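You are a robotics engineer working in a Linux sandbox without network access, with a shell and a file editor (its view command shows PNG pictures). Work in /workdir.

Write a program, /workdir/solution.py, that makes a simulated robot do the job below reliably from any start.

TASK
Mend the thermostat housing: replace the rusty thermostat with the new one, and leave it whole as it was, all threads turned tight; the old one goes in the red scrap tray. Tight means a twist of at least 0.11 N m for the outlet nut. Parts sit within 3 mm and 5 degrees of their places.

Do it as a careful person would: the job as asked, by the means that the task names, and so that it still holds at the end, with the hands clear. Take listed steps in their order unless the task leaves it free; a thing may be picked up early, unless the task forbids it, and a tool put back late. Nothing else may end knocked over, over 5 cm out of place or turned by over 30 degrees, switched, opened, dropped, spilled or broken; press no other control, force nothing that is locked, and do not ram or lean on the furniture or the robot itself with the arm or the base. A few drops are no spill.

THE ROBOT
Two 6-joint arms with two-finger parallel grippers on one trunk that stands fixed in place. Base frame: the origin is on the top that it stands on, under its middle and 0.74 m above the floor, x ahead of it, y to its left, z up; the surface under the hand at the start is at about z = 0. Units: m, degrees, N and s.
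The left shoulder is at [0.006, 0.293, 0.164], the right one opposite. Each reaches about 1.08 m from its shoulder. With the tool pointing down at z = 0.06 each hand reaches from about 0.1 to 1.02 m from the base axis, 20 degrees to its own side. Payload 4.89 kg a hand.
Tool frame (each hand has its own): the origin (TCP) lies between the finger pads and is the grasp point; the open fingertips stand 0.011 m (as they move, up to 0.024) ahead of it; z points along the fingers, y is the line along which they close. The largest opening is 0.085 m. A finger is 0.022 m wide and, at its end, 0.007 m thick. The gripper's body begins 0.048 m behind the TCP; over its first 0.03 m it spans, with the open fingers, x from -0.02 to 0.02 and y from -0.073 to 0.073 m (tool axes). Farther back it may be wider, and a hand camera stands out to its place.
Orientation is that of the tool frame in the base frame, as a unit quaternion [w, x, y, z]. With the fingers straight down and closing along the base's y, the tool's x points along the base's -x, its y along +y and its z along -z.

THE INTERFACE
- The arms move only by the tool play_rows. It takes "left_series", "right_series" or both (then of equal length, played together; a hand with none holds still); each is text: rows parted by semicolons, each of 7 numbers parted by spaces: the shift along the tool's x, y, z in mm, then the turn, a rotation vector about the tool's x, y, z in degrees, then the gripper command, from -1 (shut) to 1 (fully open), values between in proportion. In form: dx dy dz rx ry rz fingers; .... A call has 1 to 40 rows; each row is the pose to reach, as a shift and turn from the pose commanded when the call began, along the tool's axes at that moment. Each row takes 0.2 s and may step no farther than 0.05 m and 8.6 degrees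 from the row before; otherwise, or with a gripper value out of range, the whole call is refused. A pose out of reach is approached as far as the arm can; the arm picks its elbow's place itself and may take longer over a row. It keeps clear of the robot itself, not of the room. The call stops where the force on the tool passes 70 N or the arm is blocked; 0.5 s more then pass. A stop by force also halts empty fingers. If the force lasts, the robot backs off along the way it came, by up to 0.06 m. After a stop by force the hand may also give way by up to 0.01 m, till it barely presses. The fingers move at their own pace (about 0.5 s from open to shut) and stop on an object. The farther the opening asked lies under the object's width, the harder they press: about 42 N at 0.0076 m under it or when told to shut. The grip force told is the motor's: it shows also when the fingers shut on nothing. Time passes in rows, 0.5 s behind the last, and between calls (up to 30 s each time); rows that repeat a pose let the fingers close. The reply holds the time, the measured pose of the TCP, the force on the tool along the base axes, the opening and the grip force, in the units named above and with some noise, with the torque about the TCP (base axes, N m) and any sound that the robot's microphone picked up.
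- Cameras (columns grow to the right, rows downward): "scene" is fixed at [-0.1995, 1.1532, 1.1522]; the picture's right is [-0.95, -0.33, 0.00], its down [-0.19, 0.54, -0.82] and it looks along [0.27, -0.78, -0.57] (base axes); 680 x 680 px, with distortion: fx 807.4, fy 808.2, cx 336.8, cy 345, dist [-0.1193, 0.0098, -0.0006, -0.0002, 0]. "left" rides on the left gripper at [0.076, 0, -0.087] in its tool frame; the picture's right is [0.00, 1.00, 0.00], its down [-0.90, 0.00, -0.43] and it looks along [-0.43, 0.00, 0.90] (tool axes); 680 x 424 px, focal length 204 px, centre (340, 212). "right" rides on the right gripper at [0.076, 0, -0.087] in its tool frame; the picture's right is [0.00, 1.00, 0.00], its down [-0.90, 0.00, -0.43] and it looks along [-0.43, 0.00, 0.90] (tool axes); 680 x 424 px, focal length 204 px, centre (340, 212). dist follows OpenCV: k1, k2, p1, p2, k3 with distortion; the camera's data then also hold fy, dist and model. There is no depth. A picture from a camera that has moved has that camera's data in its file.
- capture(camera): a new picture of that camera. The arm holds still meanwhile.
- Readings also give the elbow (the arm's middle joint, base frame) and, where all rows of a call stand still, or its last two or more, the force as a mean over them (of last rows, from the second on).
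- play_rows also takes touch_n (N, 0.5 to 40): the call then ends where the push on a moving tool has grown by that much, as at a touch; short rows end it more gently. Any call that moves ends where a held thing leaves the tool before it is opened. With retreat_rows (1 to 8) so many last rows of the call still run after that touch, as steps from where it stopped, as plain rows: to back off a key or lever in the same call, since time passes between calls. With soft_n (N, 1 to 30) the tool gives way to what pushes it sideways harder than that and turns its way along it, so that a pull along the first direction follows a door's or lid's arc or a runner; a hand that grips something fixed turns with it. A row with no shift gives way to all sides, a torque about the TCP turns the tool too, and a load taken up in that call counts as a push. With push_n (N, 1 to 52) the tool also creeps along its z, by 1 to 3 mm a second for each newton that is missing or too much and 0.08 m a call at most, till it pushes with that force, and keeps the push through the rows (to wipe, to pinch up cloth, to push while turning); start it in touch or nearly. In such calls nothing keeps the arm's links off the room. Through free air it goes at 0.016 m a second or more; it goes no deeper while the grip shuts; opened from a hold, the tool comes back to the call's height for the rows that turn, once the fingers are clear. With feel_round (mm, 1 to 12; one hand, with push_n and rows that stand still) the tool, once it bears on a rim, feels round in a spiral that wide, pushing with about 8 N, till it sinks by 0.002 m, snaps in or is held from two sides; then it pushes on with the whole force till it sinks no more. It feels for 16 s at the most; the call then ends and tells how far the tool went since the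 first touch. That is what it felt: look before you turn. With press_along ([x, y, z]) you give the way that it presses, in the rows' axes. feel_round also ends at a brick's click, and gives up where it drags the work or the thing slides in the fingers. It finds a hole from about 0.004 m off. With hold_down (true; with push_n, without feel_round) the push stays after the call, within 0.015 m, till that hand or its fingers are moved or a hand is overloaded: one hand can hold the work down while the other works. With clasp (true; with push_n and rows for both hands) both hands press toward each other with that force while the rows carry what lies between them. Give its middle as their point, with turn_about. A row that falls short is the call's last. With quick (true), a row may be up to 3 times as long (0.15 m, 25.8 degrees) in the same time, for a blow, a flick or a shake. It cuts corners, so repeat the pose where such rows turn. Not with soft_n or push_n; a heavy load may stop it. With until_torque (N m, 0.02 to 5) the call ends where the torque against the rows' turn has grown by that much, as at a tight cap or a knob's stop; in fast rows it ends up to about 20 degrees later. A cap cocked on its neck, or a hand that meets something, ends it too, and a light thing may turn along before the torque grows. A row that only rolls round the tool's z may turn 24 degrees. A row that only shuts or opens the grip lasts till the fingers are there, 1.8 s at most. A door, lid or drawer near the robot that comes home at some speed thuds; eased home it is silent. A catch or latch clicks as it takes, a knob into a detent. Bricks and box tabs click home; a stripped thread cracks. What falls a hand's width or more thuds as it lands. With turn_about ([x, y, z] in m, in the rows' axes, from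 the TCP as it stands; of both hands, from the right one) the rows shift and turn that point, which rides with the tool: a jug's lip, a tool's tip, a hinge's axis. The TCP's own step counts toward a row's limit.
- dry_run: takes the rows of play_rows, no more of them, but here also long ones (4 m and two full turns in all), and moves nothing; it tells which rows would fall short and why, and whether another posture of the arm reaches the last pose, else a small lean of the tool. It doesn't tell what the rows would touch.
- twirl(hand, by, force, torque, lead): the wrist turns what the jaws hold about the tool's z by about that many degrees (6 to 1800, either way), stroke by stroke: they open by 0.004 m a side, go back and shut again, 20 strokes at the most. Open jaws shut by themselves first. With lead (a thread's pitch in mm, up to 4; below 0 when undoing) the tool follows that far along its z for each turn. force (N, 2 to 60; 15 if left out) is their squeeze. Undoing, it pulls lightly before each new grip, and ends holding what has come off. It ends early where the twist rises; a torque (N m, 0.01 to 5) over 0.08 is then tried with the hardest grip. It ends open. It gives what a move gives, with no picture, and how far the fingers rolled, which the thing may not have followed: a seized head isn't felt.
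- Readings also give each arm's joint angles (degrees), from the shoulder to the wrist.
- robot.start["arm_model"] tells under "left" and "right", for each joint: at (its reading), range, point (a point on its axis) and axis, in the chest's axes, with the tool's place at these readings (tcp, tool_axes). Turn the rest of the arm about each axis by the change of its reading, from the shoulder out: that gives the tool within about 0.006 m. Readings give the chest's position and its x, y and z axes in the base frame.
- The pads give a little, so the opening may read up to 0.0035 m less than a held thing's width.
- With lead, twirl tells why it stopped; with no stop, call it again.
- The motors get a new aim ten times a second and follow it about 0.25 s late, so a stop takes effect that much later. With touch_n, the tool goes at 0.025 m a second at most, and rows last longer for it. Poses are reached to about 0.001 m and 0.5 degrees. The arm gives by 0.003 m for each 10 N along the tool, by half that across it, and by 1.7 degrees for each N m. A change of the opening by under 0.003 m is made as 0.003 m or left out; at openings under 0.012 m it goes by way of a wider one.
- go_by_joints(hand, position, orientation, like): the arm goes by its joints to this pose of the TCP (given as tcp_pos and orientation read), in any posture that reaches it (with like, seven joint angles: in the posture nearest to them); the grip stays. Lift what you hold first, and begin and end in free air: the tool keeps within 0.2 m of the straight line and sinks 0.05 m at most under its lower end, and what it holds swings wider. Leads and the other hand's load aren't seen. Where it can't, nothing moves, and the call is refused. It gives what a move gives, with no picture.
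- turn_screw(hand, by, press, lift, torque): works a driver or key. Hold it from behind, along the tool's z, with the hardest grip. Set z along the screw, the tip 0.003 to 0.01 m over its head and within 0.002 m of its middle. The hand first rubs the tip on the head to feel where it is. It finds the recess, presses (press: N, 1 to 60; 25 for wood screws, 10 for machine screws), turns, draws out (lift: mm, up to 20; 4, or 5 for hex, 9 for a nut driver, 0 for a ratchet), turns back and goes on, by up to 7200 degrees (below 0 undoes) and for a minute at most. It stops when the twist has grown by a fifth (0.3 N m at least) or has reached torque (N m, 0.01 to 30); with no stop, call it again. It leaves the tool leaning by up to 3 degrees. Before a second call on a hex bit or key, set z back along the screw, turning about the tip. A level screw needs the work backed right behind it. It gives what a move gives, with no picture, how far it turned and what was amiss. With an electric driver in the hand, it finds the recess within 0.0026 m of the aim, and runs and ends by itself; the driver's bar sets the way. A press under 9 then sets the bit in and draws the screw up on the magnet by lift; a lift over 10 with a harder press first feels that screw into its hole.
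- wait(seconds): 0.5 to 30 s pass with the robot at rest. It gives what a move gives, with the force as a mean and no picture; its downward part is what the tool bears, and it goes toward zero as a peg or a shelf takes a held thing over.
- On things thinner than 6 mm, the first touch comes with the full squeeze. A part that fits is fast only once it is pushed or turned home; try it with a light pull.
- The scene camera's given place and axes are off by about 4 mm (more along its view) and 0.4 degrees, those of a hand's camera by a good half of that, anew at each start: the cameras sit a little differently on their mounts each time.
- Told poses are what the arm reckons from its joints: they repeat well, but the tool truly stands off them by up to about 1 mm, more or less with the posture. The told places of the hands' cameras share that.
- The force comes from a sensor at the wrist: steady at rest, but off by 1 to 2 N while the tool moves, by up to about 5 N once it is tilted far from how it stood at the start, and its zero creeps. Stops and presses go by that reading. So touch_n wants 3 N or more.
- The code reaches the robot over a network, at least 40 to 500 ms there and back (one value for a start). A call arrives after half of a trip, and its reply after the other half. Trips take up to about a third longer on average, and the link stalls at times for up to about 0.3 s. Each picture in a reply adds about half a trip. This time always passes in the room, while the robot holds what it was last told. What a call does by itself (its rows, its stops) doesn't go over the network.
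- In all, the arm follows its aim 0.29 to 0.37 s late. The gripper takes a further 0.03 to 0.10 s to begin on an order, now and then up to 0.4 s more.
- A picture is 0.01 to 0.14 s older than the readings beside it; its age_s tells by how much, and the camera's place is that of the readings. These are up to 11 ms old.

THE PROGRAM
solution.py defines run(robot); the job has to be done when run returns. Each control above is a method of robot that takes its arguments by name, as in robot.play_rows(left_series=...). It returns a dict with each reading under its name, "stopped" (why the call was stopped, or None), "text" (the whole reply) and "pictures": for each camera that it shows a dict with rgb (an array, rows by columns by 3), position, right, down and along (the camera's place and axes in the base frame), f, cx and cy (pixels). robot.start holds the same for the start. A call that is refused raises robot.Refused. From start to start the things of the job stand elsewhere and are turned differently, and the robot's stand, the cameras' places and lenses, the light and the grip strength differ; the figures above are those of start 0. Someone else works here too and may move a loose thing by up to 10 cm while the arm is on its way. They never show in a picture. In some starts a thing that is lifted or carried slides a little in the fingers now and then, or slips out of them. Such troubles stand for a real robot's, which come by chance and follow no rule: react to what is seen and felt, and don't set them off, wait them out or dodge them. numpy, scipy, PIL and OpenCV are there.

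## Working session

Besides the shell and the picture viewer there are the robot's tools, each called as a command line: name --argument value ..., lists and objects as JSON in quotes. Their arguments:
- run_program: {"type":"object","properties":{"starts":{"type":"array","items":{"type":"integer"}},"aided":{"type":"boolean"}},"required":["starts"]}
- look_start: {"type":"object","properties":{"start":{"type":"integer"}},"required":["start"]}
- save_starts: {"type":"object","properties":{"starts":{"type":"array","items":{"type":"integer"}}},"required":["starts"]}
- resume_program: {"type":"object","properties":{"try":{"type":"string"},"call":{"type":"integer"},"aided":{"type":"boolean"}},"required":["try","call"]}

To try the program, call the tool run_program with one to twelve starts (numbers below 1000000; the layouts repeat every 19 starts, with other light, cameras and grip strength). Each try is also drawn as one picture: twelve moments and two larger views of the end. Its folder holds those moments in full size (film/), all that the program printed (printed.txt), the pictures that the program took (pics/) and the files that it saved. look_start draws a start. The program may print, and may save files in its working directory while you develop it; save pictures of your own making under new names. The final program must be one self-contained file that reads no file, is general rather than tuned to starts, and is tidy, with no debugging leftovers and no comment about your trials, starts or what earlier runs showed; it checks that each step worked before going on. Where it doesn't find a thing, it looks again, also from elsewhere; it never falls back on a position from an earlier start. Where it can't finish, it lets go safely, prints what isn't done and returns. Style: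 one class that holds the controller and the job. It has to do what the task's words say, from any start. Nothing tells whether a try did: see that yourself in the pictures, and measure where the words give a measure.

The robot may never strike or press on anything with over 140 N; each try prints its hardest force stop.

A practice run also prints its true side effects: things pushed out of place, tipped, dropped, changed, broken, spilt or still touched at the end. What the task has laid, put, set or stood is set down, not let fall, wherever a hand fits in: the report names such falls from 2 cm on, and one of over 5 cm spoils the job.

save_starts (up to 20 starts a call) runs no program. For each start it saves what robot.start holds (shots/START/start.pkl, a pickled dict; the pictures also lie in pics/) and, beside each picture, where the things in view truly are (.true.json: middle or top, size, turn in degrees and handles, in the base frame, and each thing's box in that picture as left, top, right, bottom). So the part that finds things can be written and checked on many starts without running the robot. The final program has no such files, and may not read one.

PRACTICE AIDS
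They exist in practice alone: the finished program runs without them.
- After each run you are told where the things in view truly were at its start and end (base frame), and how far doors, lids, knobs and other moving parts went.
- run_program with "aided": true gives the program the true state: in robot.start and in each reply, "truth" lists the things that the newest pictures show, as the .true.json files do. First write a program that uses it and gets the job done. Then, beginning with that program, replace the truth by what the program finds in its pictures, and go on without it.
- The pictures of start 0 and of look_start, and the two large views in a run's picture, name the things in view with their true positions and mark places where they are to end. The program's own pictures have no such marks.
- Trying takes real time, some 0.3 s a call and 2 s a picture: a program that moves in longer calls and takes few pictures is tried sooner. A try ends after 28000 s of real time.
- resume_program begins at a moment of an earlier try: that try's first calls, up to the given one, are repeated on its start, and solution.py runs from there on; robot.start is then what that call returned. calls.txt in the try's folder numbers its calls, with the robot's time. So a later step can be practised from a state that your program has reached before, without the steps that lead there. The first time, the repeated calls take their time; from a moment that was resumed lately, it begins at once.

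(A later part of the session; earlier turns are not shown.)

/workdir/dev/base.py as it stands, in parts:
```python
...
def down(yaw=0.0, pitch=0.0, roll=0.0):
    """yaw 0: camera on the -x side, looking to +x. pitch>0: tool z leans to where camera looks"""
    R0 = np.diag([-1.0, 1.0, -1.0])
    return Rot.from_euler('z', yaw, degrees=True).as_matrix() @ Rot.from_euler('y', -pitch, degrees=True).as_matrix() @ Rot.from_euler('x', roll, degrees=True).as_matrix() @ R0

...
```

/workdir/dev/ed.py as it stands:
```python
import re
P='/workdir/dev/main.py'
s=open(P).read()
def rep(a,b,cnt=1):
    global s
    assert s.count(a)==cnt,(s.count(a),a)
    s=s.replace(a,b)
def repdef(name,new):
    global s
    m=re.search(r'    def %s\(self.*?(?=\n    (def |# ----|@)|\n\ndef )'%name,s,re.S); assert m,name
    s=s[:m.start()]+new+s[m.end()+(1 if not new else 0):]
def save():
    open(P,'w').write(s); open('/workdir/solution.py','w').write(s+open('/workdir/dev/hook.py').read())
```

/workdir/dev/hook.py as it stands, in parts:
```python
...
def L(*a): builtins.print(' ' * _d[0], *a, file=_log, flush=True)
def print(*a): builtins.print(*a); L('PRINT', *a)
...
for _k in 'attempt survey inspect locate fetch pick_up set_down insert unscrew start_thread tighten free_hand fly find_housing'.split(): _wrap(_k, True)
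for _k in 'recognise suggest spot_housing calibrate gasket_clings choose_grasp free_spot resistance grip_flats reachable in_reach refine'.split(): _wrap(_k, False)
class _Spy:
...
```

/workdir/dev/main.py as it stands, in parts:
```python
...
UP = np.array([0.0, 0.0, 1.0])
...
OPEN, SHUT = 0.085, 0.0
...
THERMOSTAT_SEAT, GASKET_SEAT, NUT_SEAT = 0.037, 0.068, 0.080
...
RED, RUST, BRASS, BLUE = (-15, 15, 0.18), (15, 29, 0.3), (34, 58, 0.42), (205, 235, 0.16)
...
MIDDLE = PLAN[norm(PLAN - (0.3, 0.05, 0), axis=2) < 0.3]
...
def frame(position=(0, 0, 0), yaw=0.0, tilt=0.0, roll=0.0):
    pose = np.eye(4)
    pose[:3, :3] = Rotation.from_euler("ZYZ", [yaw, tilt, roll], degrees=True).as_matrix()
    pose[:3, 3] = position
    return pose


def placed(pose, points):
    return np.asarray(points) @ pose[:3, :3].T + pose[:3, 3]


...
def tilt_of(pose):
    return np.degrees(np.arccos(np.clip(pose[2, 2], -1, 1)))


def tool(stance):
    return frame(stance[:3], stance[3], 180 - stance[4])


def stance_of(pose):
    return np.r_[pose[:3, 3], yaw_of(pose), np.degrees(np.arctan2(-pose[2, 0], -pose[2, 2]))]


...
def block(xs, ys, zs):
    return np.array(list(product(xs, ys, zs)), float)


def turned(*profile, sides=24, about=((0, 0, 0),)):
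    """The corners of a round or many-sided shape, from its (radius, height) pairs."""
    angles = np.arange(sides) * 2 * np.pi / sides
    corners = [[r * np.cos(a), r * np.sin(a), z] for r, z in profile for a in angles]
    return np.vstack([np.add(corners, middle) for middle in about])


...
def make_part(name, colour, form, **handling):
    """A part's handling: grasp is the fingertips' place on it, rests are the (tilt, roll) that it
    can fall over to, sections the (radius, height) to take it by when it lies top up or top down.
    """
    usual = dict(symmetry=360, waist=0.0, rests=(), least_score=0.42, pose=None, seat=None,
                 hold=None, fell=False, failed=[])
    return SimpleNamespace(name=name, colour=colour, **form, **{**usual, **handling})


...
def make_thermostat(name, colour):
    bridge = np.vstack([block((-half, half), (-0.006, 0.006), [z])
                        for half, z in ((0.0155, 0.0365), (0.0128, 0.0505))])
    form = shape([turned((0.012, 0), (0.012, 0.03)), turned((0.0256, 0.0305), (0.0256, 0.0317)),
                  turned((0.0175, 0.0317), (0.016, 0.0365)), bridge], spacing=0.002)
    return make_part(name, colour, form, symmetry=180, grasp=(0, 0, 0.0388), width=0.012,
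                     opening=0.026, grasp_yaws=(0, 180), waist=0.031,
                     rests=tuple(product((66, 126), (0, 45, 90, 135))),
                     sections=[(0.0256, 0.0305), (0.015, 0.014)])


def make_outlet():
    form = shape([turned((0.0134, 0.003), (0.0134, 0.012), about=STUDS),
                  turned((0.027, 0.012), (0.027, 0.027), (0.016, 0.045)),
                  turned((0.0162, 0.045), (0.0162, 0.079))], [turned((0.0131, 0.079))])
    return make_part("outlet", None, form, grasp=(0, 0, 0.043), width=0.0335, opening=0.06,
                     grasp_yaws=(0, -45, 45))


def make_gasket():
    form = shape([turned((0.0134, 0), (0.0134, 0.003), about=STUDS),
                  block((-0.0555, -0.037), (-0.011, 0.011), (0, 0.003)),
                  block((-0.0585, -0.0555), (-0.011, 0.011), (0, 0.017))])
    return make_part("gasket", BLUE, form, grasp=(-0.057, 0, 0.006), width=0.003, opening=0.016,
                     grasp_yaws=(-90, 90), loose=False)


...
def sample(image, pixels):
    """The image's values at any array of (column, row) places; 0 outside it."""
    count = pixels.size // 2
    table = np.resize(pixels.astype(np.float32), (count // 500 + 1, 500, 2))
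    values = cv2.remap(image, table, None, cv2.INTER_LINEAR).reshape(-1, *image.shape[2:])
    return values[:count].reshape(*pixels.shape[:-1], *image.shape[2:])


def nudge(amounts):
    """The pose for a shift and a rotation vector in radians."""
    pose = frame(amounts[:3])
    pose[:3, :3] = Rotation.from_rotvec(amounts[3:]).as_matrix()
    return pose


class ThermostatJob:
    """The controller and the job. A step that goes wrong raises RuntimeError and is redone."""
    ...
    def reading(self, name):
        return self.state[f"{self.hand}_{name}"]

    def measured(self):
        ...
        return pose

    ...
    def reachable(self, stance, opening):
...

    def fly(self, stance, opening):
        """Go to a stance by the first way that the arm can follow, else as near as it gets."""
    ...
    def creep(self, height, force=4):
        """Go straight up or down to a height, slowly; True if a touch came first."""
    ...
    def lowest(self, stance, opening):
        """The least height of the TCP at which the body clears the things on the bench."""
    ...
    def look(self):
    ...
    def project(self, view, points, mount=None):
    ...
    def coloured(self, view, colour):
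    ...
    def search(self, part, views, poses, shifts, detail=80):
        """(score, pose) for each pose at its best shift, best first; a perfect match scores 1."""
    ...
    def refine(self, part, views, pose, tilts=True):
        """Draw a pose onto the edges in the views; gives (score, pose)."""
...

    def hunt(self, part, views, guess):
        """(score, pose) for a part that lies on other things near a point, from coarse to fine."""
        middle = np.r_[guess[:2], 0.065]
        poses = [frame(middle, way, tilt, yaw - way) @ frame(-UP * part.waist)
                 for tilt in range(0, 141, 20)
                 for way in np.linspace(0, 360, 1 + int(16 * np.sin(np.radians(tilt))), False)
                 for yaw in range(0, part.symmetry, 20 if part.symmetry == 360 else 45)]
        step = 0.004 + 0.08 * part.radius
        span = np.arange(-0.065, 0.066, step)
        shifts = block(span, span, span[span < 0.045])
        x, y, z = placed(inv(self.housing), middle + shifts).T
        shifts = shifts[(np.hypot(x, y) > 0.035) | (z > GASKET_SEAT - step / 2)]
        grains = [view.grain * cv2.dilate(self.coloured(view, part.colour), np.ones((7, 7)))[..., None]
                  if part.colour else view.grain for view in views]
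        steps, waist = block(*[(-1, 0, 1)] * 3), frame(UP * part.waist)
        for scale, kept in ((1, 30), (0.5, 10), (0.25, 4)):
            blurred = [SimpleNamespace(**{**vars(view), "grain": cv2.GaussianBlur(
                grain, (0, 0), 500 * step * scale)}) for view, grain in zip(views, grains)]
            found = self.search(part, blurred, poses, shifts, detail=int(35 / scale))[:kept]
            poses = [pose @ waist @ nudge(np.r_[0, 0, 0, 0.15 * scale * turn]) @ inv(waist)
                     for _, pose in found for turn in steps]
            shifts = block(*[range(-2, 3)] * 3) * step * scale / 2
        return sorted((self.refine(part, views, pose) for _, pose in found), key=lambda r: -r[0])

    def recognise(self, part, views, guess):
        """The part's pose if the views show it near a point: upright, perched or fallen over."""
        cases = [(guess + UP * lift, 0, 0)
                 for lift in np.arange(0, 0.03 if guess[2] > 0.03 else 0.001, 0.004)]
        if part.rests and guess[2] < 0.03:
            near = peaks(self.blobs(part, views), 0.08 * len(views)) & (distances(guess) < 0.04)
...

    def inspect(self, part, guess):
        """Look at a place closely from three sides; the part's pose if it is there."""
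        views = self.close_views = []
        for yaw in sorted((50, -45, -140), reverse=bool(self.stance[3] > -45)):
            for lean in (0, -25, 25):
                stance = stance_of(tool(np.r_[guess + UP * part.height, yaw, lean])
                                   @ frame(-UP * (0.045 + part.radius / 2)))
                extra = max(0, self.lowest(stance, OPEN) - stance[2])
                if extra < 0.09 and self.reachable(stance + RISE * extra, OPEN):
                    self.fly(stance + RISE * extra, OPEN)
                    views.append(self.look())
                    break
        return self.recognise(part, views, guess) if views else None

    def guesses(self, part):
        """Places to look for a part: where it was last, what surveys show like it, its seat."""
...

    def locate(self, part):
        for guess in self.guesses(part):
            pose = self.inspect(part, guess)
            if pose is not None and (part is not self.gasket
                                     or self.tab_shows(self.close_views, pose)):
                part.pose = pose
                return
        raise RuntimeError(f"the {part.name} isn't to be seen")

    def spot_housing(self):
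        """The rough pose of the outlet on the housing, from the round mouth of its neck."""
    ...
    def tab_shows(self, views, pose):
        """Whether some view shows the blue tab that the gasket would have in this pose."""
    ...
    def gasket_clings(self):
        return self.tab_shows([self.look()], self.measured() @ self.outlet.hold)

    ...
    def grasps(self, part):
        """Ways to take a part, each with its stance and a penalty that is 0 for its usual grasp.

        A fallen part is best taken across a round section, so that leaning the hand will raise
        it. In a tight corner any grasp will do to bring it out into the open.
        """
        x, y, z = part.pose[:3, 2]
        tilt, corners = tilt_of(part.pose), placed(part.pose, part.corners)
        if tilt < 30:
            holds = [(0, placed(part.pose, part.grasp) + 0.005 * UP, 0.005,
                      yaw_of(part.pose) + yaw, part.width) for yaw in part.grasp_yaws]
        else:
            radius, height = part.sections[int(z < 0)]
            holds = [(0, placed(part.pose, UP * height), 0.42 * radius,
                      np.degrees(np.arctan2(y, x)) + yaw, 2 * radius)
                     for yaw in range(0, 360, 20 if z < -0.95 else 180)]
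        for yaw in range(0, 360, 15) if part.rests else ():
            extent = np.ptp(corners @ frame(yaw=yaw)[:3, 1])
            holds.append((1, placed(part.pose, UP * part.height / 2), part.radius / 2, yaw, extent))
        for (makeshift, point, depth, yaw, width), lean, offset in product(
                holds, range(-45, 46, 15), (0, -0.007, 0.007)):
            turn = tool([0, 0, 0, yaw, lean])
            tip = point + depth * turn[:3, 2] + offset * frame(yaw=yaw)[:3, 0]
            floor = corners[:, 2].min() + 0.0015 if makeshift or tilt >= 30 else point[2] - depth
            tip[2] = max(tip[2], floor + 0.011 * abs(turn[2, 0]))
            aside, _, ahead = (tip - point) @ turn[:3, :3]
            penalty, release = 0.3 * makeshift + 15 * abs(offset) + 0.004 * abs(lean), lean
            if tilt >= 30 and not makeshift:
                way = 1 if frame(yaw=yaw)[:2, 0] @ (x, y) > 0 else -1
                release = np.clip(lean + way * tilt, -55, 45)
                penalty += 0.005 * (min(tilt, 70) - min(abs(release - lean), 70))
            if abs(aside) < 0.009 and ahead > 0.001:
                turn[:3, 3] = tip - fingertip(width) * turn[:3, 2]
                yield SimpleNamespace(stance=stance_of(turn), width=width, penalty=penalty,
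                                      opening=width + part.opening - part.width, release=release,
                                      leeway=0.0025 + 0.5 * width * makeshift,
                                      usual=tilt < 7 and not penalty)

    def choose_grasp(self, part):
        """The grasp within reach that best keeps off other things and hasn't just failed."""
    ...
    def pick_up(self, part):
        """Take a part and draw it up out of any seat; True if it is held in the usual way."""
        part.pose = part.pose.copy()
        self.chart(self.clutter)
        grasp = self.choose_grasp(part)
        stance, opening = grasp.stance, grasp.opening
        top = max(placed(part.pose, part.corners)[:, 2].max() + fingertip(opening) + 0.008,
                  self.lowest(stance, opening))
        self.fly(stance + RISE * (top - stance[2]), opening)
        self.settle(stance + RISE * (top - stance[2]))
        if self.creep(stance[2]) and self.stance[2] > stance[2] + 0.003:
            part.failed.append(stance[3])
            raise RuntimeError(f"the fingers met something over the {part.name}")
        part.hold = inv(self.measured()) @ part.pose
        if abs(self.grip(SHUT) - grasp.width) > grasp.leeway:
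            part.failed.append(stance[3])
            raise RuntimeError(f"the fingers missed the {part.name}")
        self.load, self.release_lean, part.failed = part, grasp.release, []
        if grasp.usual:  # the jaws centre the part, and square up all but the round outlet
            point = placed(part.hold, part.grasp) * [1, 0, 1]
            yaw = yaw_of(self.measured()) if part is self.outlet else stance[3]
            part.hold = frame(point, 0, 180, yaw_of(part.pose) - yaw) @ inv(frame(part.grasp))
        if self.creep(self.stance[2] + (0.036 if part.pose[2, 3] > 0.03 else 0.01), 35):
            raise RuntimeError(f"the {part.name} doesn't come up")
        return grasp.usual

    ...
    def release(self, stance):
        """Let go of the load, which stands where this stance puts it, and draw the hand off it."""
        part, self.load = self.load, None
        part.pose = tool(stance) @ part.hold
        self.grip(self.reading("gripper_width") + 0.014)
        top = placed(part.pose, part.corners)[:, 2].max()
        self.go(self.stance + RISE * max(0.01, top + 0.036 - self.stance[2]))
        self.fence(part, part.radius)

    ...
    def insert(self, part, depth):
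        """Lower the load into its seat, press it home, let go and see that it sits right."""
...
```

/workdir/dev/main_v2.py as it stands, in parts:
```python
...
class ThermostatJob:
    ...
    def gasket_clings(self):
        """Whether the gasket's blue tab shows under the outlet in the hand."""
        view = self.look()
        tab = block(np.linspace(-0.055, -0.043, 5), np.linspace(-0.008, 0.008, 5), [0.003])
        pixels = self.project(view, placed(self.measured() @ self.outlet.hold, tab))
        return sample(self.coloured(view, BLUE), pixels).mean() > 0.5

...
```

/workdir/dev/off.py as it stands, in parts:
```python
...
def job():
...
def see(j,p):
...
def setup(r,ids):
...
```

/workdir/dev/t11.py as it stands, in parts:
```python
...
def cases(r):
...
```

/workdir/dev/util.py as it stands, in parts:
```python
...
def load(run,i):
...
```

```bash
cd /workdir/dev; cat > e.py <<'EOF'
import sys; sys.path.insert(0,'/workdir/dev')
from ed import *
repdef('hunt','''    def hunt(self, part, views, guess):
        """The pose of a larger part that leans or lies on other things, from coarse to fine."""
        if part.waist is None or len(views) < 2:
            return None
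        middle, waist = np.r_[guess[:2], 0.065], frame(UP * part.waist)
        poses = [frame(middle, way, tilt, yaw - way) @ inv(waist)
                 for tilt in range(0, 181 if part.rests else 121, 20)
                 for way in np.linspace(0, 360, 1 + int(16 * np.sin(np.radians(tilt))), False)
                 for yaw in range(0, part.symmetry, 45 if part.rests else 20)]
        step = 0.004 + 0.08 * part.radius
        span = np.arange(-0.065, 0.066, step)
        shifts = block(span, span, span[span < 0.045])
        x, y, z = placed(inv(self.housing), middle + shifts).T
        shifts = shifts[(np.hypot(x, y) > 0.035) | (z > GASKET_SEAT - step / 2)]
        masks = [cv2.dilate(self.coloured(view, part.colour), np.ones((7, 7)))[..., None]
                 if part.colour else 1 for view in views]
        for scale, kept in ((1, 30), (0.5, 10), (0.25, 4)):
            blurred = [altered(view, grain=cv2.GaussianBlur(view.grain * mask, (0, 0),
                                                            500 * step * scale))
                       for view, mask in zip(views, masks)]
            found = [pose for _, pose in self.search(part, blurred, poses, shifts, int(35 / scale))
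                     if placed(pose, part.corners)[:, 2].min() > -0.004 - 2 * step * scale][:kept]
            poses = [pose @ waist @ nudge(np.r_[0, 0, 0, 0.15 * scale * turn]) @ inv(waist)
                     for pose in found for turn in block(*[range(-1, 2)] * 3)]
            shifts = block(*[range(-2, 3)] * 3) * step * scale / 2
        score, pose = max((self.refine(part, views, pose) for pose in found),
                          key=lambda result: result[0], default=(0, None))
        return pose if score > (0.3 if part.rests else 0.45) else None
''')
rep('symmetry=360, waist=0.0, rests=(), least_score=0.42, pose=None, seat=None,\n                 hold=None,',
    'symmetry=360, waist=None, rests=(), fallen=30, least_score=0.42, pose=None,\n                 seat=None, hold=None,')
rep('''    """A part's handling: grasp is the fingertips' place on it, rests are the (tilt, roll) that it
    can fall over to, sections the (radius, height) to take it by when it lies top up or top down.
    """''','''    """A part's handling: grasp is the fingertips' place on it, waist the height of its broadest
    place, patch some points that show its colour, and rests the (tilt, roll) that it can fall
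    over to. From the tilt fallen on, it is taken by a section: (radius, height), top up or down.
    """''')
rep('''grasp_yaws=(0, 180), waist=0.031,
''','''grasp_yaws=(0, 180), waist=0.031, patch=turned((0.01, 0.031)),
''')
rep('''grasp_yaws=(0, -45, 45))''','''grasp_yaws=(0, -45, 45), waist=0.0, fallen=7, sections=[(0.0167, 0.06)] * 2)''')
rep('''    return make_part("gasket", BLUE, form, grasp=(-0.057, 0, 0.006), width=0.003, opening=0.016,
                     grasp_yaws=(-90, 90), loose=False)''','''    tab = block(np.linspace(-0.055, -0.043, 5), np.linspace(-0.008, 0.008, 5), [0.003])
    return make_part("gasket", BLUE, form, grasp=(-0.057, 0, 0.006), width=0.003, opening=0.016,
                     grasp_yaws=(-90, 90), waist=0.0, patch=tab, fallen=181, loose=False)''')
rep('''def nudge(amounts):''','''def altered(record, **changes):
    return SimpleNamespace(**{**vars(record), **changes})


def nudge(amounts):''')
repdef('tab_shows','''    def confirms(self, part, views, pose):
        """Whether the views show what tells a part from like shapes: its neck or its colour."""
        if part is self.outlet:
            neck = altered(part, edges=part.edges[part.edges[:, 0, 2] > part.grasp[2]])
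            return self.search(neck, views, [pose], np.zeros((1, 3)))[0][0] > 0.3
        return part.waist is None or any(
            sample(self.coloured(view, part.colour),
                   self.project(view, placed(pose, part.patch))).mean() > 0.5 for view in views)
''')
rep('self.tab_shows([self.look()], self.measured()','self.confirms(self.gasket, [self.look()], self.measured()')
repdef('locate','''    def locate(self, part):
        for guess in self.guesses(part):
            views = self.close_views = self.inspect(part, guess)
            for find in (self.hunt, self.recognise) if part.failed else (self.recognise, self.hunt):
                pose = find(part, views, guess) if views else None
                if pose is not None and self.confirms(part, views, pose):
                    part.pose = pose
                    return
        raise RuntimeError(f"the {part.name} isn't to be seen")
''')
repdef('inspect','''    def inspect(self, part, guess):
        """Close views of a place from three sides; a part that fell may lie on top of things."""
        views = []
        for yaw in sorted((50, -45, -140), reverse=bool(self.stance[3] > -45)):
            for lean in (0, -25, 25):
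                stance = stance_of(tool(np.r_[guess + UP * part.height, yaw, lean])
                                   @ frame(-UP * (0.045 + part.radius / 2)))
                extra = self.lowest(stance, OPEN) - stance[2]
                stance[2] += max(0, extra + part.height * part.fell)
                if extra < 0.09 and self.reachable(stance, OPEN):
                    self.fly(stance, OPEN)
                    views.append(self.look())
                    break
        return views
''')
rep('''        if tilt < 30:
            holds''','''        if tilt < part.fallen:
            holds''')
rep('''            floor = corners[:, 2].min() + 0.0015 if makeshift or tilt >= 30 else point[2] - depth
''','''            lying = makeshift or tilt >= part.fallen
            floor = corners[:, 2].min() + 0.0015 if lying else point[2] - depth
''')
rep('''            if tilt >= 30 and not makeshift:
                way = 1 if frame(yaw=yaw)[:2, 0] @ (x, y) > 0 else -1
                release = np.clip(lean + way * tilt, -55, 45)
                penalty += 0.005 * (min(tilt, 70) - min(abs(release - lean), 70))
''','''            if tilt >= 7 and not makeshift:
                slant = np.degrees(np.arctan2(frame(yaw=yaw)[:2, 0] @ (x, y), z))
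                release = np.clip(lean + slant, -55, 45)
                penalty += 0.005 * (min(abs(slant), 70) - min(abs(release - lean), 70))
''')
rep('''        if self.creep(self.stance[2] + (0.036 if part.pose[2, 3] > 0.03 else 0.01), 35):''','''        lift = 0.01 if grasp.usual and part.pose[2, 3] < 0.003 else 0.036
        if self.creep(self.stance[2] + lift, 35):''')
rep('''        part.pose = tool(stance) @ part.hold
''','''        part.pose, part.fell = tool(stance) @ part.hold, False
''')
save()
EOF
python e.py; sed -i "s/'recognise suggest/'hunt confirms recognise suggest/" hook.py; cat main.py hook.py > ../solution.py; awk 'length>100{print FILENAME":"NR": "$0}' main.py
cat > a.py <<'EOF'
from t11 import *
def axis(p): return np.degrees(np.arctan2(p[1,2],p[0,2]))
def show(p): return p is not None and (round(tilt_of(p)),round(axis(p)),p[:3,3].round(3).tolist())
def val(j,part,views,pose):
    if part is j.outlet:
        neck = altered(part, edges=part.edges[part.edges[:, 0, 2] > part.grasp[2]])
        return round(float(j.search(neck, views, [pose], np.zeros((1, 3)))[0][0]),2)
    return round(float(max(sample(j.coloured(view, part.colour), j.project(view, placed(pose, part.patch))).mean() for view in views)),2)
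r='024_start52'; j=setup(r,[24,25,26,27]); j.outlet.pose=None
for ids,g in (((28,29,30),[0.3614,-0.0904,0]),((44,45,46),[0.33,0.07,0.068])):
    t=time.time(); V=[see(j,load(r,i)) for i in ids]
    for f in (j.hunt,j.recognise):
        p=f(j.outlet,V,np.array(g)); print(show(p),p is not None and val(j,j.outlet,V,p),time.time()-t)
        if p is not None and ids[0]==28:
            j.outlet.pose=p; j.close_views=V; j.reachable=lambda *a: True; g_=j.choose_grasp(j.outlet); print(g_)
import collections; S=collections.defaultdict(list)
for r in sorted(os.listdir('../runs')):
    if r[:3] not in('020','023','024'): continue
    for c in cases(r):
        if 'nut' in c[1]: continue
        j=job(); P=[load(r,i) for i in c[2]]; j.mount=P[0]['mount']; W=[see(j,p) for p in P]
        j.bench_colour=np.median(np.vstack([sample(v.image,j.project(v,MIDDLE)) for v in W]),axis=0)+1
        part=[p for p in (j.old,j.new,j.outlet,j.gasket) if p.name==c[1]][0]; V=[see(j,load(r,k)) for k in c[3]]
        pose=frame(c[5],c[6]) if c[7]<8 else j.recognise(part,V,c[4])
        if pose is not None: S[c[1]].append(val(j,part,V,pose))
for k,v in S.items(): print(k,sorted(v)[:14],len(v))
EOF
timeout 570 python a.py
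```

```text
(43, -63, [0.343, -0.043, 0.027]) 0.6 19.824889183044434
namespace(stance=array([  0.3616,  -0.0795,   0.0878, -63.4111,   0.    ]), width=0.0334, penalty=np.float64(0.0), opening=0.059899999999999995, release=np.float64(42.60909081087237), leeway=0.0025, usual=np.False_)
False False 21.694386959075928
(1, 95, [0.33, 0.07, 0.055]) 0.01 17.348886013031006
(1, 113, [0.33, 0.07, 0.056]) 0.0 21.452629804611206
outlet [0.0, 0.01, 0.03, 0.03, 0.55, 0.56, 0.62, 0.63, 0.63, 0.63, 0.63, 0.64, 0.64, 0.64] 34
rusty thermostat [1.0, 1.0, 1.0, 1.0, 1.0, 1.0, 1.0, 1.0, 1.0, 1.0, 1.0, 1.0, 1.0, 1.0] 24
new thermostat [0.31, 0.66, 0.68, 0.81, 0.84, 0.89, 0.91, 0.91, 0.91, 0.92, 0.92, 0.92, 0.92, 0.92] 48
gasket [1.0, 1.0, 1.0, 1.0, 1.0, 1.0, 1.0] 7
```

```bash
cd /workdir/dev; cat > e.py <<'EOF'
import sys; sys.path.insert(0,'/workdir/dev')
from ed import *
rep('''    """A part's handling: grasp is the fingertips' place on it, waist the height of its broadest
    place, patch some points that show its colour, and rests the (tilt, roll) that it can fall
    over to. From the tilt fallen on, it is taken by a section: (radius, height), top up or down.
    """''','''    """A part's handling: grasp is the fingertips' place on it, waist the height where it is
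    broadest, and rests are the (tilt, roll) that it can fall over to. From the tilt fallen on, it
    is taken by one of its sections, a (radius, height) for top up and one for top down.
    """''')
rep(''' patch=turned((0.01, 0.031)),''','')
rep('patch=tab','tab=tab')
repdef('confirms','''    def confirms(self, part, views, pose):
        """Outlet, gasket and housing share an outline; the neck or the blue tab must show too."""
        if part is self.outlet:
            neck = altered(part, edges=part.edges[part.edges[:, 0, 2] > part.grasp[2]])
            return self.search(neck, views, [pose], np.zeros((1, 3)))[0][0] > 0.3
        return part is not self.gasket or any(
            sample(self.coloured(view, BLUE), self.project(view, placed(pose, part.tab))).mean()
            > 0.5 for view in views)
''')
save()
EOF
python e.py; awk 'length>100{print FILENAME":"NR": "$0}' main.py; python -c "import main"
```

```text
(no output)
```

run_program --starts '[52]' --aided true

```text
start 52: the program ran to its end; ended at 1731 s after 739 calls; force stops 0; side effects: none; picture: runs/025_start52/film.png
truly, at the start (base frame, m): new thermostat middle [0.169, 0.004, 0.026], turned 36.0 degrees; outlet gasket middle [0.335, 0.07, 0.077], turned -90.0 degrees; water outlet middle [0.346, 0.07, 0.109], turned -90.0 degrees; outlet nut middle [0.386, 0.07, 0.086], turned -90.0 degrees; outlet nut middle [0.306, 0.123, 0.086], turned -90.0 degrees; red scrap tray top [0.22, -0.157, 0.004], turned -70.0 degrees; leaflet middle [0.542, 0.165, 0.133], turned -86.0 degrees
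truly, at the end (base frame, m): new thermostat middle [0.33, 0.07, 0.063], turned -89.0 degrees; outlet gasket middle [0.336, 0.069, 0.077], turned -90.0 degrees; water outlet middle [0.346, 0.069, 0.109], turned -90.0 degrees; outlet nut middle [0.386, 0.07, 0.086], turned -69.0 degrees; outlet nut middle [0.306, 0.123, 0.086], turned -75.0 degrees; outlet nut middle [0.306, 0.017, 0.086], turned -66.0 degrees; rusty thermostat middle [0.22, -0.156, 0.03], turned -90.0 degrees; red scrap tray top [0.22, -0.157, 0.004], turned -70.0 degrees; leaflet middle [0.542, 0.165, 0.133], turned -86.0 degrees; thermostat stand middle [0.28, 0.32, 0.017], turned -90.0 degrees; red scrap tray middle [0.22, -0.157, 0.014], turned -70.0 degrees
The job is done.
```

```bash
cd /workdir/dev; cat > h_over.py <<'EOF'

_rng = None; _st = dict(load=None, at=None, done=set(), step=None)
P_DROP = dict(nut=0, thermostat=0.7, outlet=1.0, gasket=0.3)
RANGE = dict(nut=(0.06, 0.13), thermostat=(0.008, 0.11), outlet=(0.008, 0.15), gasket=(0.01, 0.15))
SKIP_NUTS = True
_att = ThermostatJob.attempt
def _attempt(self, step, *parts):
    global _rng
    if _rng is None: _rng = np.random.default_rng(int(self.robot.start['pictures']['scene']['rgb'].sum()))
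    _st['step'] = (step.__name__, *[p.name for p in parts])
    if SKIP_NUTS and step.__name__ == 'fit_nut': return True
    return _att(self, step, *parts)
ThermostatJob.attempt = _attempt
_pr = _Spy.play_rows
def _play_rows(s, **k):
    j = s.job
    if j.load is not _st['load']:
        _st['load'] = j.load; _st['at'] = None
        if j.load and (_st['step'], j.load.name) not in _st['done']:
            _st['done'].add((_st['step'], j.load.name)); kind = j.load.name.split()[-1]
            if _rng.random() < P_DROP[kind]: _st['at'] = _rng.uniform(*RANGE[kind])
    if _st['at'] is not None and 'push_n' not in k:
        rows = k['left_series'].split('; ')
        d = [norm((placed(j.aim, np.array(r.split()[:3], float) / 1000) - j.housing[:3, 3])[:2]) > _st['at'] for r in ['0 0 0'] + rows]
        if len(set(d)) > 1:
            n = max(0, d.index(not d[0]) - 2); at = _st['at']; _st['at'] = None
            g = '%.3f' % (2 * (j.reading('gripper_width') + 0.006) / OPEN - 1)
            def wg(row, g): return row.rsplit(' ', 1)[0] + ' ' + g
            nxt = rows[min(n + 1, len(rows) - 1)]; nx2 = rows[min(n + 2, len(rows) - 1)]
            rows = rows[:n][-30:] + [wg(rows[n], g), wg(nxt, g), wg(nx2, g), wg(nx2, g), nx2, nx2, nx2]
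            L('INJECT drop', j.load.name, 'at', at)
            r = _pr(s, left_series='; '.join(rows))
            if r['left_gripper_width'] < 0.001: r['stopped'] = 'the held thing left the tool; the commanded pose is now the measured one'
            else: r['stopped'] = 'injected slide; the commanded pose is now the measured one'
            return r
    return _pr(s, **k)
_Spy.play_rows = _play_rows
EOF
cat main.py hook.py h_over.py > ../solution.py
```

```text
(no output)
```

run_program --starts '[38,39,40,42,43,52]' --aided true

```text
start 38: the program ran to its end; ended at 1120 s after 530 calls; force stops 0; side effects: none; picture: runs/026_start38/film.png
truly, at the start (base frame, m): new thermostat middle [0.447, -0.027, 0.026], turned -93.0 degrees; outlet gasket middle [0.335, -0.03, 0.077], turned -90.0 degrees; water outlet middle [0.346, -0.03, 0.109], turned -90.0 degrees; outlet nut middle [0.386, -0.03, 0.086], turned -90.0 degrees; outlet nut middle [0.306, 0.023, 0.086], turned -90.0 degrees; outlet nut middle [0.306, -0.083, 0.086], turned -90.0 degrees; leaflet middle [0.613, -0.059, 0.133], turned -90.0 degrees; thermostat stand middle [0.28, 0.22, 0.017], turned -90.0 degrees; leaflet middle [0.876, 0.05, 0.133], turned 90.0 degrees
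truly, at the end (base frame, m): new thermostat middle [0.33, -0.031, 0.063], turned -90.0 degrees; outlet gasket middle [0.642, 0.324, 0.009], turned -120.0 degrees; water outlet middle [0.489, 0.339, 0.038], turned -45.0 degrees; outlet nut middle [0.411, -0.233, 0.006], turned -91.0 degrees; outlet nut middle [0.156, 0.104, 0.006], turned -60.0 degrees; outlet nut middle [0.235, -0.233, 0.006], turned -120.0 degrees; rusty thermostat middle [0.147, -0.08, 0.03], turned -90.0 degrees; red scrap tray top [0.147, -0.08, 0.004], turned 108.0 degrees; leaflet middle [0.614, -0.059, 0.133], turned -90.0 degrees; red scrap tray middle [0.147, -0.08, 0.014], turned 108.0 degrees; thermostat stand middle [0.28, 0.22, 0.017], turned -90.0 degrees
Trouble: the outlet slipped out of the fingers
Trouble: the new thermostat slipped out of the fingers
Trouble: the gasket didn't touch down
Trouble: the gasket didn't touch down
Trouble: the gasket didn't touch down
Trouble: the gasket didn't touch down
Trouble: the gasket didn't touch down
Trouble: the gasket didn't touch down
Not done: put the gasket and the outlet back; screw the left nut on tight; screw the far nut on tight; screw the right nut on tight

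start 39: the program ran to its end; ended at 1714 s after 897 calls; force stops 0; side effects: none; picture: runs/026_start39/film.png
truly, at the start (base frame, m): new thermostat middle [0.208, 0.24, 0.026], turned -78.0 degrees; outlet gasket middle [0.335, 0.12, 0.077], turned -90.0 degrees; water outlet middle [0.346, 0.12, 0.109], turned -90.0 degrees; outlet nut middle [0.386, 0.12, 0.086], turned -90.0 degrees; outlet nut middle [0.306, 0.173, 0.086], turned -90.0 degrees; outlet nut middle [0.306, 0.067, 0.086], turned -90.0 degrees; red scrap tray top [0.351, -0.182, 0.004], turned -125.0 degrees; leaflet middle [0.613, 0.229, 0.133], turned -93.0 degrees; thermostat stand middle [0.28, 0.37, 0.017], turned -90.0 degrees; red scrap tray middle [0.351, -0.182, 0.014], turned -125.0 degrees
truly, at the end (base frame, m): new thermostat middle [0.33, 0.119, 0.063], turned -90.0 degrees; outlet gasket middle [0.335, 0.121, 0.077], turned -90.0 degrees; water outlet middle [0.346, 0.12, 0.109], turned -90.0 degrees; outlet nut middle [0.459, -0.056, 0.006], turned -91.0 degrees; outlet nut middle [0.171, 0.121, 0.006], turned -60.0 degrees; outlet nut middle [0.203, -0.008, 0.006], turned -120.0 degrees; rusty thermostat middle [0.351, -0.182, 0.03], turned -90.0 degrees; red scrap tray top [0.351, -0.182, 0.004], turned -125.0 degrees; leaflet middle [0.613, 0.229, 0.133], turned -93.0 degrees; thermostat stand middle [0.28, 0.37, 0.017], turned -90.0 degrees; red scrap tray middle [0.351, -0.182, 0.014], turned -125.0 degrees
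Trouble: the outlet slipped out of the fingers
Trouble: the new thermostat slipped out of the fingers
Trouble: the gasket slipped out of the fingers
Trouble: the outlet slipped out of the fingers
The job is done.

start 40: the program ran to its end; ended at 1762 s after 950 calls; force stops 0; side effects: none; picture: runs/026_start40/film.png
truly, at the start (base frame, m): new thermostat middle [0.405, 0.146, 0.026], turned 59.0 degrees; outlet gasket middle [0.285, 0.12, 0.077], turned -90.0 degrees; water outlet middle [0.296, 0.12, 0.109], turned -90.0 degrees; outlet nut middle [0.336, 0.12, 0.086], turned -90.0 degrees; outlet nut middle [0.256, 0.173, 0.086], turned -90.0 degrees; outlet nut middle [0.256, 0.067, 0.086], turned -90.0 degrees; red scrap tray top [0.372, -0.151, 0.004], turned -127.0 degrees; red scrap tray middle [0.372, -0.151, 0.014], turned -127.0 degrees; leaflet middle [0.577, 0.143, 0.133], turned -90.0 degrees
truly, at the end (base frame, m): new thermostat middle [0.281, 0.119, 0.063], turned 90.0 degrees; outlet gasket middle [0.286, 0.121, 0.077], turned -90.0 degrees; water outlet middle [0.295, 0.121, 0.109], turned -90.0 degrees; outlet nut middle [0.412, 0.056, 0.006], turned -119.0 degrees; outlet nut middle [0.409, 0.369, 0.006], turned -39.0 degrees; outlet nut middle [0.156, -0.024, 0.006], turned -120.0 degrees; rusty thermostat middle [0.373, -0.151, 0.03], turned -90.0 degrees; red scrap tray top [0.372, -0.151, 0.004], turned -127.0 degrees; leaflet middle [0.577, 0.143, 0.133], turned -90.0 degrees; thermostat stand middle [0.23, 0.37, 0.017], turned -90.0 degrees; red scrap tray middle [0.372, -0.151, 0.014], turned -127.0 degrees
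Trouble: the outlet slipped out of the fingers
Trouble: the rusty thermostat slipped out of the fingers
Trouble: the new thermostat slipped out of the fingers
Trouble: the new thermostat slipped out of the fingers
Trouble: the outlet slipped out of the fingers
The job is done.

start 42: the program ran to its end; ended at 1403 s after 684 calls; force stops 0; side effects: none; picture: runs/026_start42/film.png
truly, at the start (base frame, m): new thermostat middle [0.272, 0.281, 0.026], turned 27.0 degrees; outlet gasket middle [0.235, 0.07, 0.077], turned -90.0 degrees; water outlet middle [0.246, 0.07, 0.109], turned -90.0 degrees; outlet nut middle [0.286, 0.07, 0.086], turned -90.0 degrees; outlet nut middle [0.206, 0.017, 0.086], turned -90.0 degrees; red scrap tray top [0.198, -0.184, 0.004], turned -101.0 degrees; label feeder middle [0.979, -0.23, 0.038], turned 90.0 degrees; order label middle [1.005, -0.23, 0.075], turned 90.0 degrees
truly, at the end (base frame, m): new thermostat middle [0.23, 0.069, 0.063], turned -90.0 degrees; outlet gasket middle [0.513, 0.545, 0.009], turned 0.0 degrees; water outlet middle [0.337, -0.312, 0.038], turned -165.0 degrees; outlet nut middle [0.349, -0.152, 0.006], turned -90.0 degrees; outlet nut middle [0.364, 0.504, 0.006], turned -60.0 degrees; outlet nut middle [0.317, -0.088, 0.006], turned 179.0 degrees; rusty thermostat middle [0.198, -0.185, 0.03], turned -90.0 degrees; red scrap tray top [0.198, -0.185, 0.004], turned -101.0 degrees; leaflet middle [0.459, 0.148, 0.133], turned -82.0 degrees; thermostat stand middle [0.18, 0.32, 0.017], turned -90.0 degrees; red scrap tray middle [0.198, -0.185, 0.014], turned -101.0 degrees
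Trouble: the outlet slipped out of the fingers
Trouble: the rusty thermostat slipped out of the fingers
Trouble: the gasket didn't touch down
Trouble: the gasket didn't touch down
Trouble: the gasket didn't touch down
Trouble: the gasket didn't touch down
Trouble: the gasket didn't touch down
Trouble: the gasket didn't touch down
Not done: put the gasket and the outlet back; screw the left nut on tight; screw the far nut on tight; screw the right nut on tight

start 43: the program ran to its end; ended at 1343 s after 680 calls; force stops 0; side effects: none; picture: runs/026_start43/film.png
truly, at the start (base frame, m): new thermostat middle [0.199, 0.055, 0.026], turned -74.0 degrees; outlet gasket middle [0.335, 0.07, 0.077], turned -90.0 degrees; water outlet middle [0.346, 0.07, 0.109], turned -90.0 degrees; outlet nut middle [0.386, 0.07, 0.086], turned -90.0 degrees; outlet nut middle [0.306, 0.123, 0.086], turned -90.0 degrees; outlet nut middle [0.306, 0.017, 0.086], turned -90.0 degrees; red scrap tray top [0.381, -0.221, 0.004], turned -76.0 degrees; leaflet middle [0.558, 0.128, 0.133], turned -103.0 degrees; red scrap tray middle [0.381, -0.221, 0.014], turned -76.0 degrees; thermostat stand middle [0.28, 0.32, 0.017], turned -90.0 degrees; air flow sensor middle [0.29, -0.39, 0.013], turned 1.0 degrees
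truly, at the end (base frame, m): new thermostat middle [0.331, 0.07, 0.063], turned -90.0 degrees; outlet gasket middle [0.336, 0.069, 0.077], turned -90.0 degrees; water outlet middle [0.347, 0.07, 0.109], turned -90.0 degrees; outlet nut middle [0.412, 0.248, 0.006], turned -89.0 degrees; outlet nut middle [0.22, 0.152, 0.006], turned -91.0 degrees; outlet nut middle [0.205, -0.072, 0.006], turned -119.0 degrees; rusty thermostat middle [0.381, -0.221, 0.03], turned -90.0 degrees; red scrap tray top [0.381, -0.221, 0.004], turned -76.0 degrees; leaflet middle [0.558, 0.128, 0.133], turned -103.0 degrees; thermostat stand middle [0.28, 0.32, 0.017], turned -90.0 degrees; red scrap tray middle [0.381, -0.221, 0.014], turned -76.0 degrees
Trouble: the outlet slipped out of the fingers
Trouble: the rusty thermostat slipped out of the fingers
Trouble: the outlet slipped out of the fingers
The job is done.

start 52: the program ran to its end; ended at 1860 s after 814 calls; force stops 0; side effects: wj stat gasket is still touched; picture: runs/026_start52/film.png
truly, at the start (base frame, m): new thermostat middle [0.169, 0.004, 0.026], turned 36.0 degrees; outlet gasket middle [0.335, 0.07, 0.077], turned -90.0 degrees; water outlet middle [0.346, 0.07, 0.109], turned -90.0 degrees; outlet nut middle [0.386, 0.07, 0.086], turned -90.0 degrees; outlet nut middle [0.306, 0.123, 0.086], turned -90.0 degrees; red scrap tray top [0.22, -0.157, 0.004], turned -70.0 degrees; leaflet middle [0.542, 0.165, 0.133], turned -86.0 degrees
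truly, at the end (base frame, m): new thermostat middle [0.33, 0.07, 0.063], turned -90.0 degrees; outlet gasket middle [0.351, 0.133, 0.278], turned 0.0 degrees; water outlet middle [0.38, -0.281, 0.038], turned -90.0 degrees; outlet nut middle [0.432, -0.147, 0.006], turned -70.0 degrees; outlet nut middle [0.188, 0.136, 0.006], turned -61.0 degrees; outlet nut middle [0.236, 0.007, 0.006], turned -121.0 degrees; rusty thermostat middle [0.219, -0.156, 0.03], turned -90.0 degrees; red scrap tray top [0.22, -0.157, 0.004], turned -70.0 degrees; leaflet middle [0.543, 0.165, 0.133], turned -86.0 degrees; thermostat stand middle [0.28, 0.32, 0.017], turned -90.0 degrees; red scrap tray middle [0.22, -0.157, 0.014], turned -70.0 degrees
Trouble: the outlet slipped out of the fingers
Trouble: the outlet slipped out of the fingers
Trouble: the new thermostat slipped out of the fingers
Trouble: the gasket slipped out of the fingers
Trouble: the arm fell short of its aim
Trouble: the arm fell short of its aim
Trouble: the arm fell short of its aim
Trouble: the arm fell short of its aim
Trouble: the arm fell short of its aim
Trouble: the arm fell short of its aim
Not done: put the gasket and the outlet back; screw the left nut on tight; screw the far nut on tight; screw the right nut on tight
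```

```bash
cd /workdir; for r in 38 42; do grep -n -m1 -B16 -A9 "PRINT Trouble: the gasket didn" runs/026_start$r/log.txt | grep -v refine | sed -E 's/ +/ /g' | cut -c1-170; echo; done; grep -n -m1 -B16 -A6 "PRINT Trouble: the arm fell" runs/026_start52/log.txt | grep -v refine | sed -E 's/ +/ /g' | cut -c1-260
```

```text
627- confirms gasket (view,view,view) <[0.3978 0.0818 0.0217] y-45.8 t29.4> = True
628- > pick_up gasket t 977.1
629- choose_grasp gasket = [44. 0.] pen0.00 w0.003 rel24
630- > fly [ 0.3677 0.126 0.0912 44.2157 0. ] 0.0160 t 977.1
631- . 1005.0 19 [0.3823 0.1039 0.0946] [-48.1 0.3] F [0.4, -0.3, 1.0] Mz 0.0 w 0.0156 0.1 
632- . 1009.6 19 [0.3675 0.1259 0.0918] [43.9 0.1] F [0.7, 0.0, 0.7] Mz 0.0 w 0.0156 0.0 
633- . 1012.4 10 [0.3674 0.1258 0.067 ] [43.9 0.1] F [0.3, 0.2, 1.7] Mz 0.01 w 0.0156 0.1 touch_n 
634- . 1013.8 2 [0.3674 0.1258 0.0669] [44.4 0.1] F [0.6, 0.5, 1.8] Mz 0.02 w 0.0041 32.8 
635- . 1017.6 15 [0.3675 0.1265 0.1025] [44.4 0.1] F [-0.4, -0.3, 0.4] Mz -0.02 w 0.0041 33.2 touch_n 
636- free_spot = [ 0.5829 0.3464 0.0657 60. 24.1168]
637- > set_down [ 0.5829 0.3464 0.0657 60. 24.1168] t 1017.6
638- > fly [ 0.5829 0.3464 0.1207 60. 24.1168] 0.0000 t 1017.6
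639- . 1020.6 10 [0.3679 0.1256 0.2421] [44.4 -0. ] F [-0.1, 0.2, 0.9] Mz 0.01 w 0.0041 32.8 
640- . 1025.6 21 [0.5833 0.346 0.2426] [59.9 24. ] F [-0.3, -0.7, 0.2] Mz 0.0 w 0.0041 33.0 
641- . 1028.2 9 [0.5837 0.3465 0.1207] [60. 24.3] F [0.1, -0.4, 0.4] Mz 0.03 w 0.0041 33.5 
642- . 1035.0 30 [0.5835 0.3466 0.0461] [60. 24.3] F [0.1, -0.9, 0.4] Mz 0.04 w 0.0041 33.0 touch_n 
643: PRINT Trouble: the gasket didn't touch down
644- > free_hand t 1035.0
645- . 1040.8 17 [0.583 0.3465 0.0856] [60. 24.3] F [0.0, -0.2, 0.6] Mz 0.0 w 0.0041 33.4 touch_n 
646- free_spot = [ 0.5829 0.3464 0.0657 60. 24.1168]
647- > set_down [ 0.5829 0.3464 0.0657 60. 24.1168] t 1040.8
648- > fly [ 0.5829 0.3464 0.1207 60. 24.1168] 0.0000 t 1040.8
649- . 1042.7 4 [0.5824 0.3466 0.1208] [60. 24.] F [0.5, -0.2, 0.2] Mz 0.05 w 0.0041 33.0 
650- . 1049.7 31 [0.5834 0.3463 0.0463] [60. 24.] F [0.2, -0.6, 0.5] Mz 0.05 w 0.0041 33.3 touch_n 
651- PRINT Trouble: the gasket didn't touch down
652- > free_hand t 1049.7

822- choose_grasp gasket = [-90. -15.] pen0.06 w0.003 rel-14
823- > fly [ 0.2373 -0.0211 0.0967 -89.7314 -15. ] 0.0160 t 1260.4
824- . 1284.0 2 [ 0.2876 -0.0155 0.1175] [-139.9 0.1] F [0.7, 0.3, -0.5] Mz 0.01 w 0.0848 0.1 
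825- . 1286.9 11 [ 0.2375 -0.0211 0.1172] [-90.2 -15. ] F [0.3, 0.6, 0.1] Mz 0.03 w 0.0164 0.0 
826- . 1288.1 2 [ 0.2376 -0.0208 0.0965] [-89.7 -15. ] F [0.3, 0.5, 0.2] Mz 0.02 w 0.0164 0.0 
827- . 1290.2 7 [ 0.2379 -0.0205 0.0798] [-89.6 -15.2] F [0.3, 0.4, 0.5] Mz 0.03 w 0.0164 0.1 touch_n 
828- . 1291.5 2 [ 0.2379 -0.0205 0.0797] [-89.6 -15.2] F [0.2, 0.5, 0.6] Mz 0.02 w 0.004 30.3 
829- . 1295.3 15 [ 0.2377 -0.0213 0.1175] [-89.8 -15. ] F [1.7, -0.8, -0.4] Mz -0.12 w 0.004 30.6 touch_n 
830- free_spot = [ 0.4368 0.5201 0.0802 -30. -14.2294]
831- > set_down [ 0.4368 0.5201 0.0802 -30. -14.2294] t 1295.3
832- > fly [ 0.4368 0.5201 0.1352 -30. -14.2294] 0.0000 t 1295.3
833- . 1299.4 16 [ 0.2377 -0.0213 0.349 ] [-89.6 -15.2] F [0.0, 0.2, -0.6] Mz 0.01 w 0.004 30.4 
834- . 1304.2 20 [0.3378 0.249 0.3492] [-60.1 -14.7] F [0.1, 0.5, 0.2] Mz 0.03 w 0.004 29.7 
835- . 1308.9 20 [0.4371 0.5204 0.3487] [-30.1 -14.1] F [0.6, 0.5, -0.6] Mz 0.05 w 0.004 30.2 
836- . 1312.6 15 [0.4371 0.5198 0.1354] [-30.1 -14.1] F [0.2, 0.2, -0.7] Mz 0.05 w 0.004 30.1 
837- . 1319.5 31 [0.4374 0.5204 0.0601] [-30.1 -14.1] F [0.1, 0.7, 0.0] Mz 0.05 w 0.004 30.2 touch_n 
838: PRINT Trouble: the gasket didn't touch down
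839- > free_hand t 1319.5
840- . 1325.2 17 [0.4368 0.5203 0.1004] [-30.1 -14.1] F [0.2, 0.5, -0.3] Mz 0.05 w 0.004 29.7 touch_n 
841- free_spot = [ 0.4848 0.4881 0.0802 -30. -14.2294]
842- > set_down [ 0.4848 0.4881 0.0802 -30. -14.2294] t 1325.2
843- > fly [ 0.4848 0.4881 0.1352 -30. -14.2294] 0.0000 t 1325.2
844- . 1327.4 6 [0.4852 0.4885 0.1354] [-30.1 -14.1] F [-0.2, 0.1, -0.4] Mz 0.01 w 0.004 30.2 
845- . 1334.3 31 [0.4854 0.4884 0.0605] [-30.1 -14.1] F [-0.4, 0.8, -1.0] Mz 0.06 w 0.004 30.2 touch_n 
846- PRINT Trouble: the gasket didn't touch down
847- > free_hand t 1334.3

1076- > pick_up gasket t 1749.7
1077- choose_grasp gasket = [-30. 0.] pen0.00 w0.003 rel18
1078- > fly [ 0.3913 -0.0572 0.0779 -29.7306 0. ] 0.0160 t 1749.7
1079- . 1778.3 22 [ 0.3913 -0.0574 0.094 ] [-29.9 0.3] F [-0.1, 0.3, 0.4] Mz -0.01 w 0.0156 0.0 
1080- . 1779.8 2 [ 0.3915 -0.0574 0.0774] [-29.4 -0.4] F [0.0, -0.3, 0.9] Mz 0.0 w 0.0156 0.0 
1081- . 1782.5 9 [ 0.391 -0.0571 0.0565] [-29.4 -0.4] F [0.3, -0.4, 0.8] Mz -0.01 w 0.0156 0.0 touch_n 
1082- . 1784.2 2 [ 0.3911 -0.0571 0.0565] [-29.4 -0.4] F [0.2, -0.7, 0.6] Mz -0.01 w 0.0042 22.1 
1083- . 1788.2 15 [ 0.3911 -0.0575 0.0925] [-29.4 -0.4] F [0.4, 0.1, 0.2] Mz -0.02 w 0.0042 22.6 touch_n 
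1084- free_spot = [ 0.3556 0.4792 0.0494 0. 18.0231]
1085- > set_down [ 0.3556 0.4792 0.0494 0. 18.0231] t 1788.2
1086- > fly [ 0.3556 0.4792 0.1044 0. 18.0231] 0.0000 t 1788.2
1087- . 1790.8 4 [ 0.3907 -0.0574 0.1342] [-29.4 -0.4] F [0.6, 0.1, -0.4] Mz -0.01 w 0.0042 22.5 
1088- . 1795.4 18 [0.374 0.2106 0.1339] [-14.8 9.2] F [0.2, -0.8, 0.6] Mz 0.02 w 0.0042 22.6 
1089- . 1800.0 18 [0.3569 0.4792 0.1327] [-0.1 18.3] F [0.4, 0.1, 0.9] Mz 0.0 w 0.0042 21.9 
1090- . 1801.6 3 [0.3556 0.4794 0.105 ] [-0.1 17.9] F [0.7, 0.1, 1.0] Mz 0.0 w 0.0042 21.8 
1091- . 1805.0 31 [0.3552 0.4791 0.0797] [-0.1 17.9] F [0.5, 0.4, 1.5] Mz 0.0 w 0.0042 22.2 touch_n left hand out of reach, approached as far as the arm can: row 12 (row 12: the arm would meet the robot's body; short by 0.004 m and 0.0 degrees)
1092: PRINT Trouble: the arm fell short of its aim
1093- > free_hand t 1805.0
1094- . 1811.2 17 [0.3551 0.4787 0.1191] [-0.1 17.9] F [0.6, 0.6, 0.2] Mz -0.02 w 0.0042 22.5 touch_n 
1095- free_spot = [ 0.3396 0.4792 0.0494 0. 18.0231]
1096- > set_down [ 0.3396 0.4792 0.0494 0. 18.0231] t 1811.2
1097- > fly [ 0.3396 0.4792 0.1044 0. 18.0231] 0.0000 t 1811.2
1098- . 1813.7 3 [0.3405 0.4791 0.1045] [-0.1 17.9] F [1.2, 0.5, 1.1] Mz -0.02 w 0.0042 22.2 
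```

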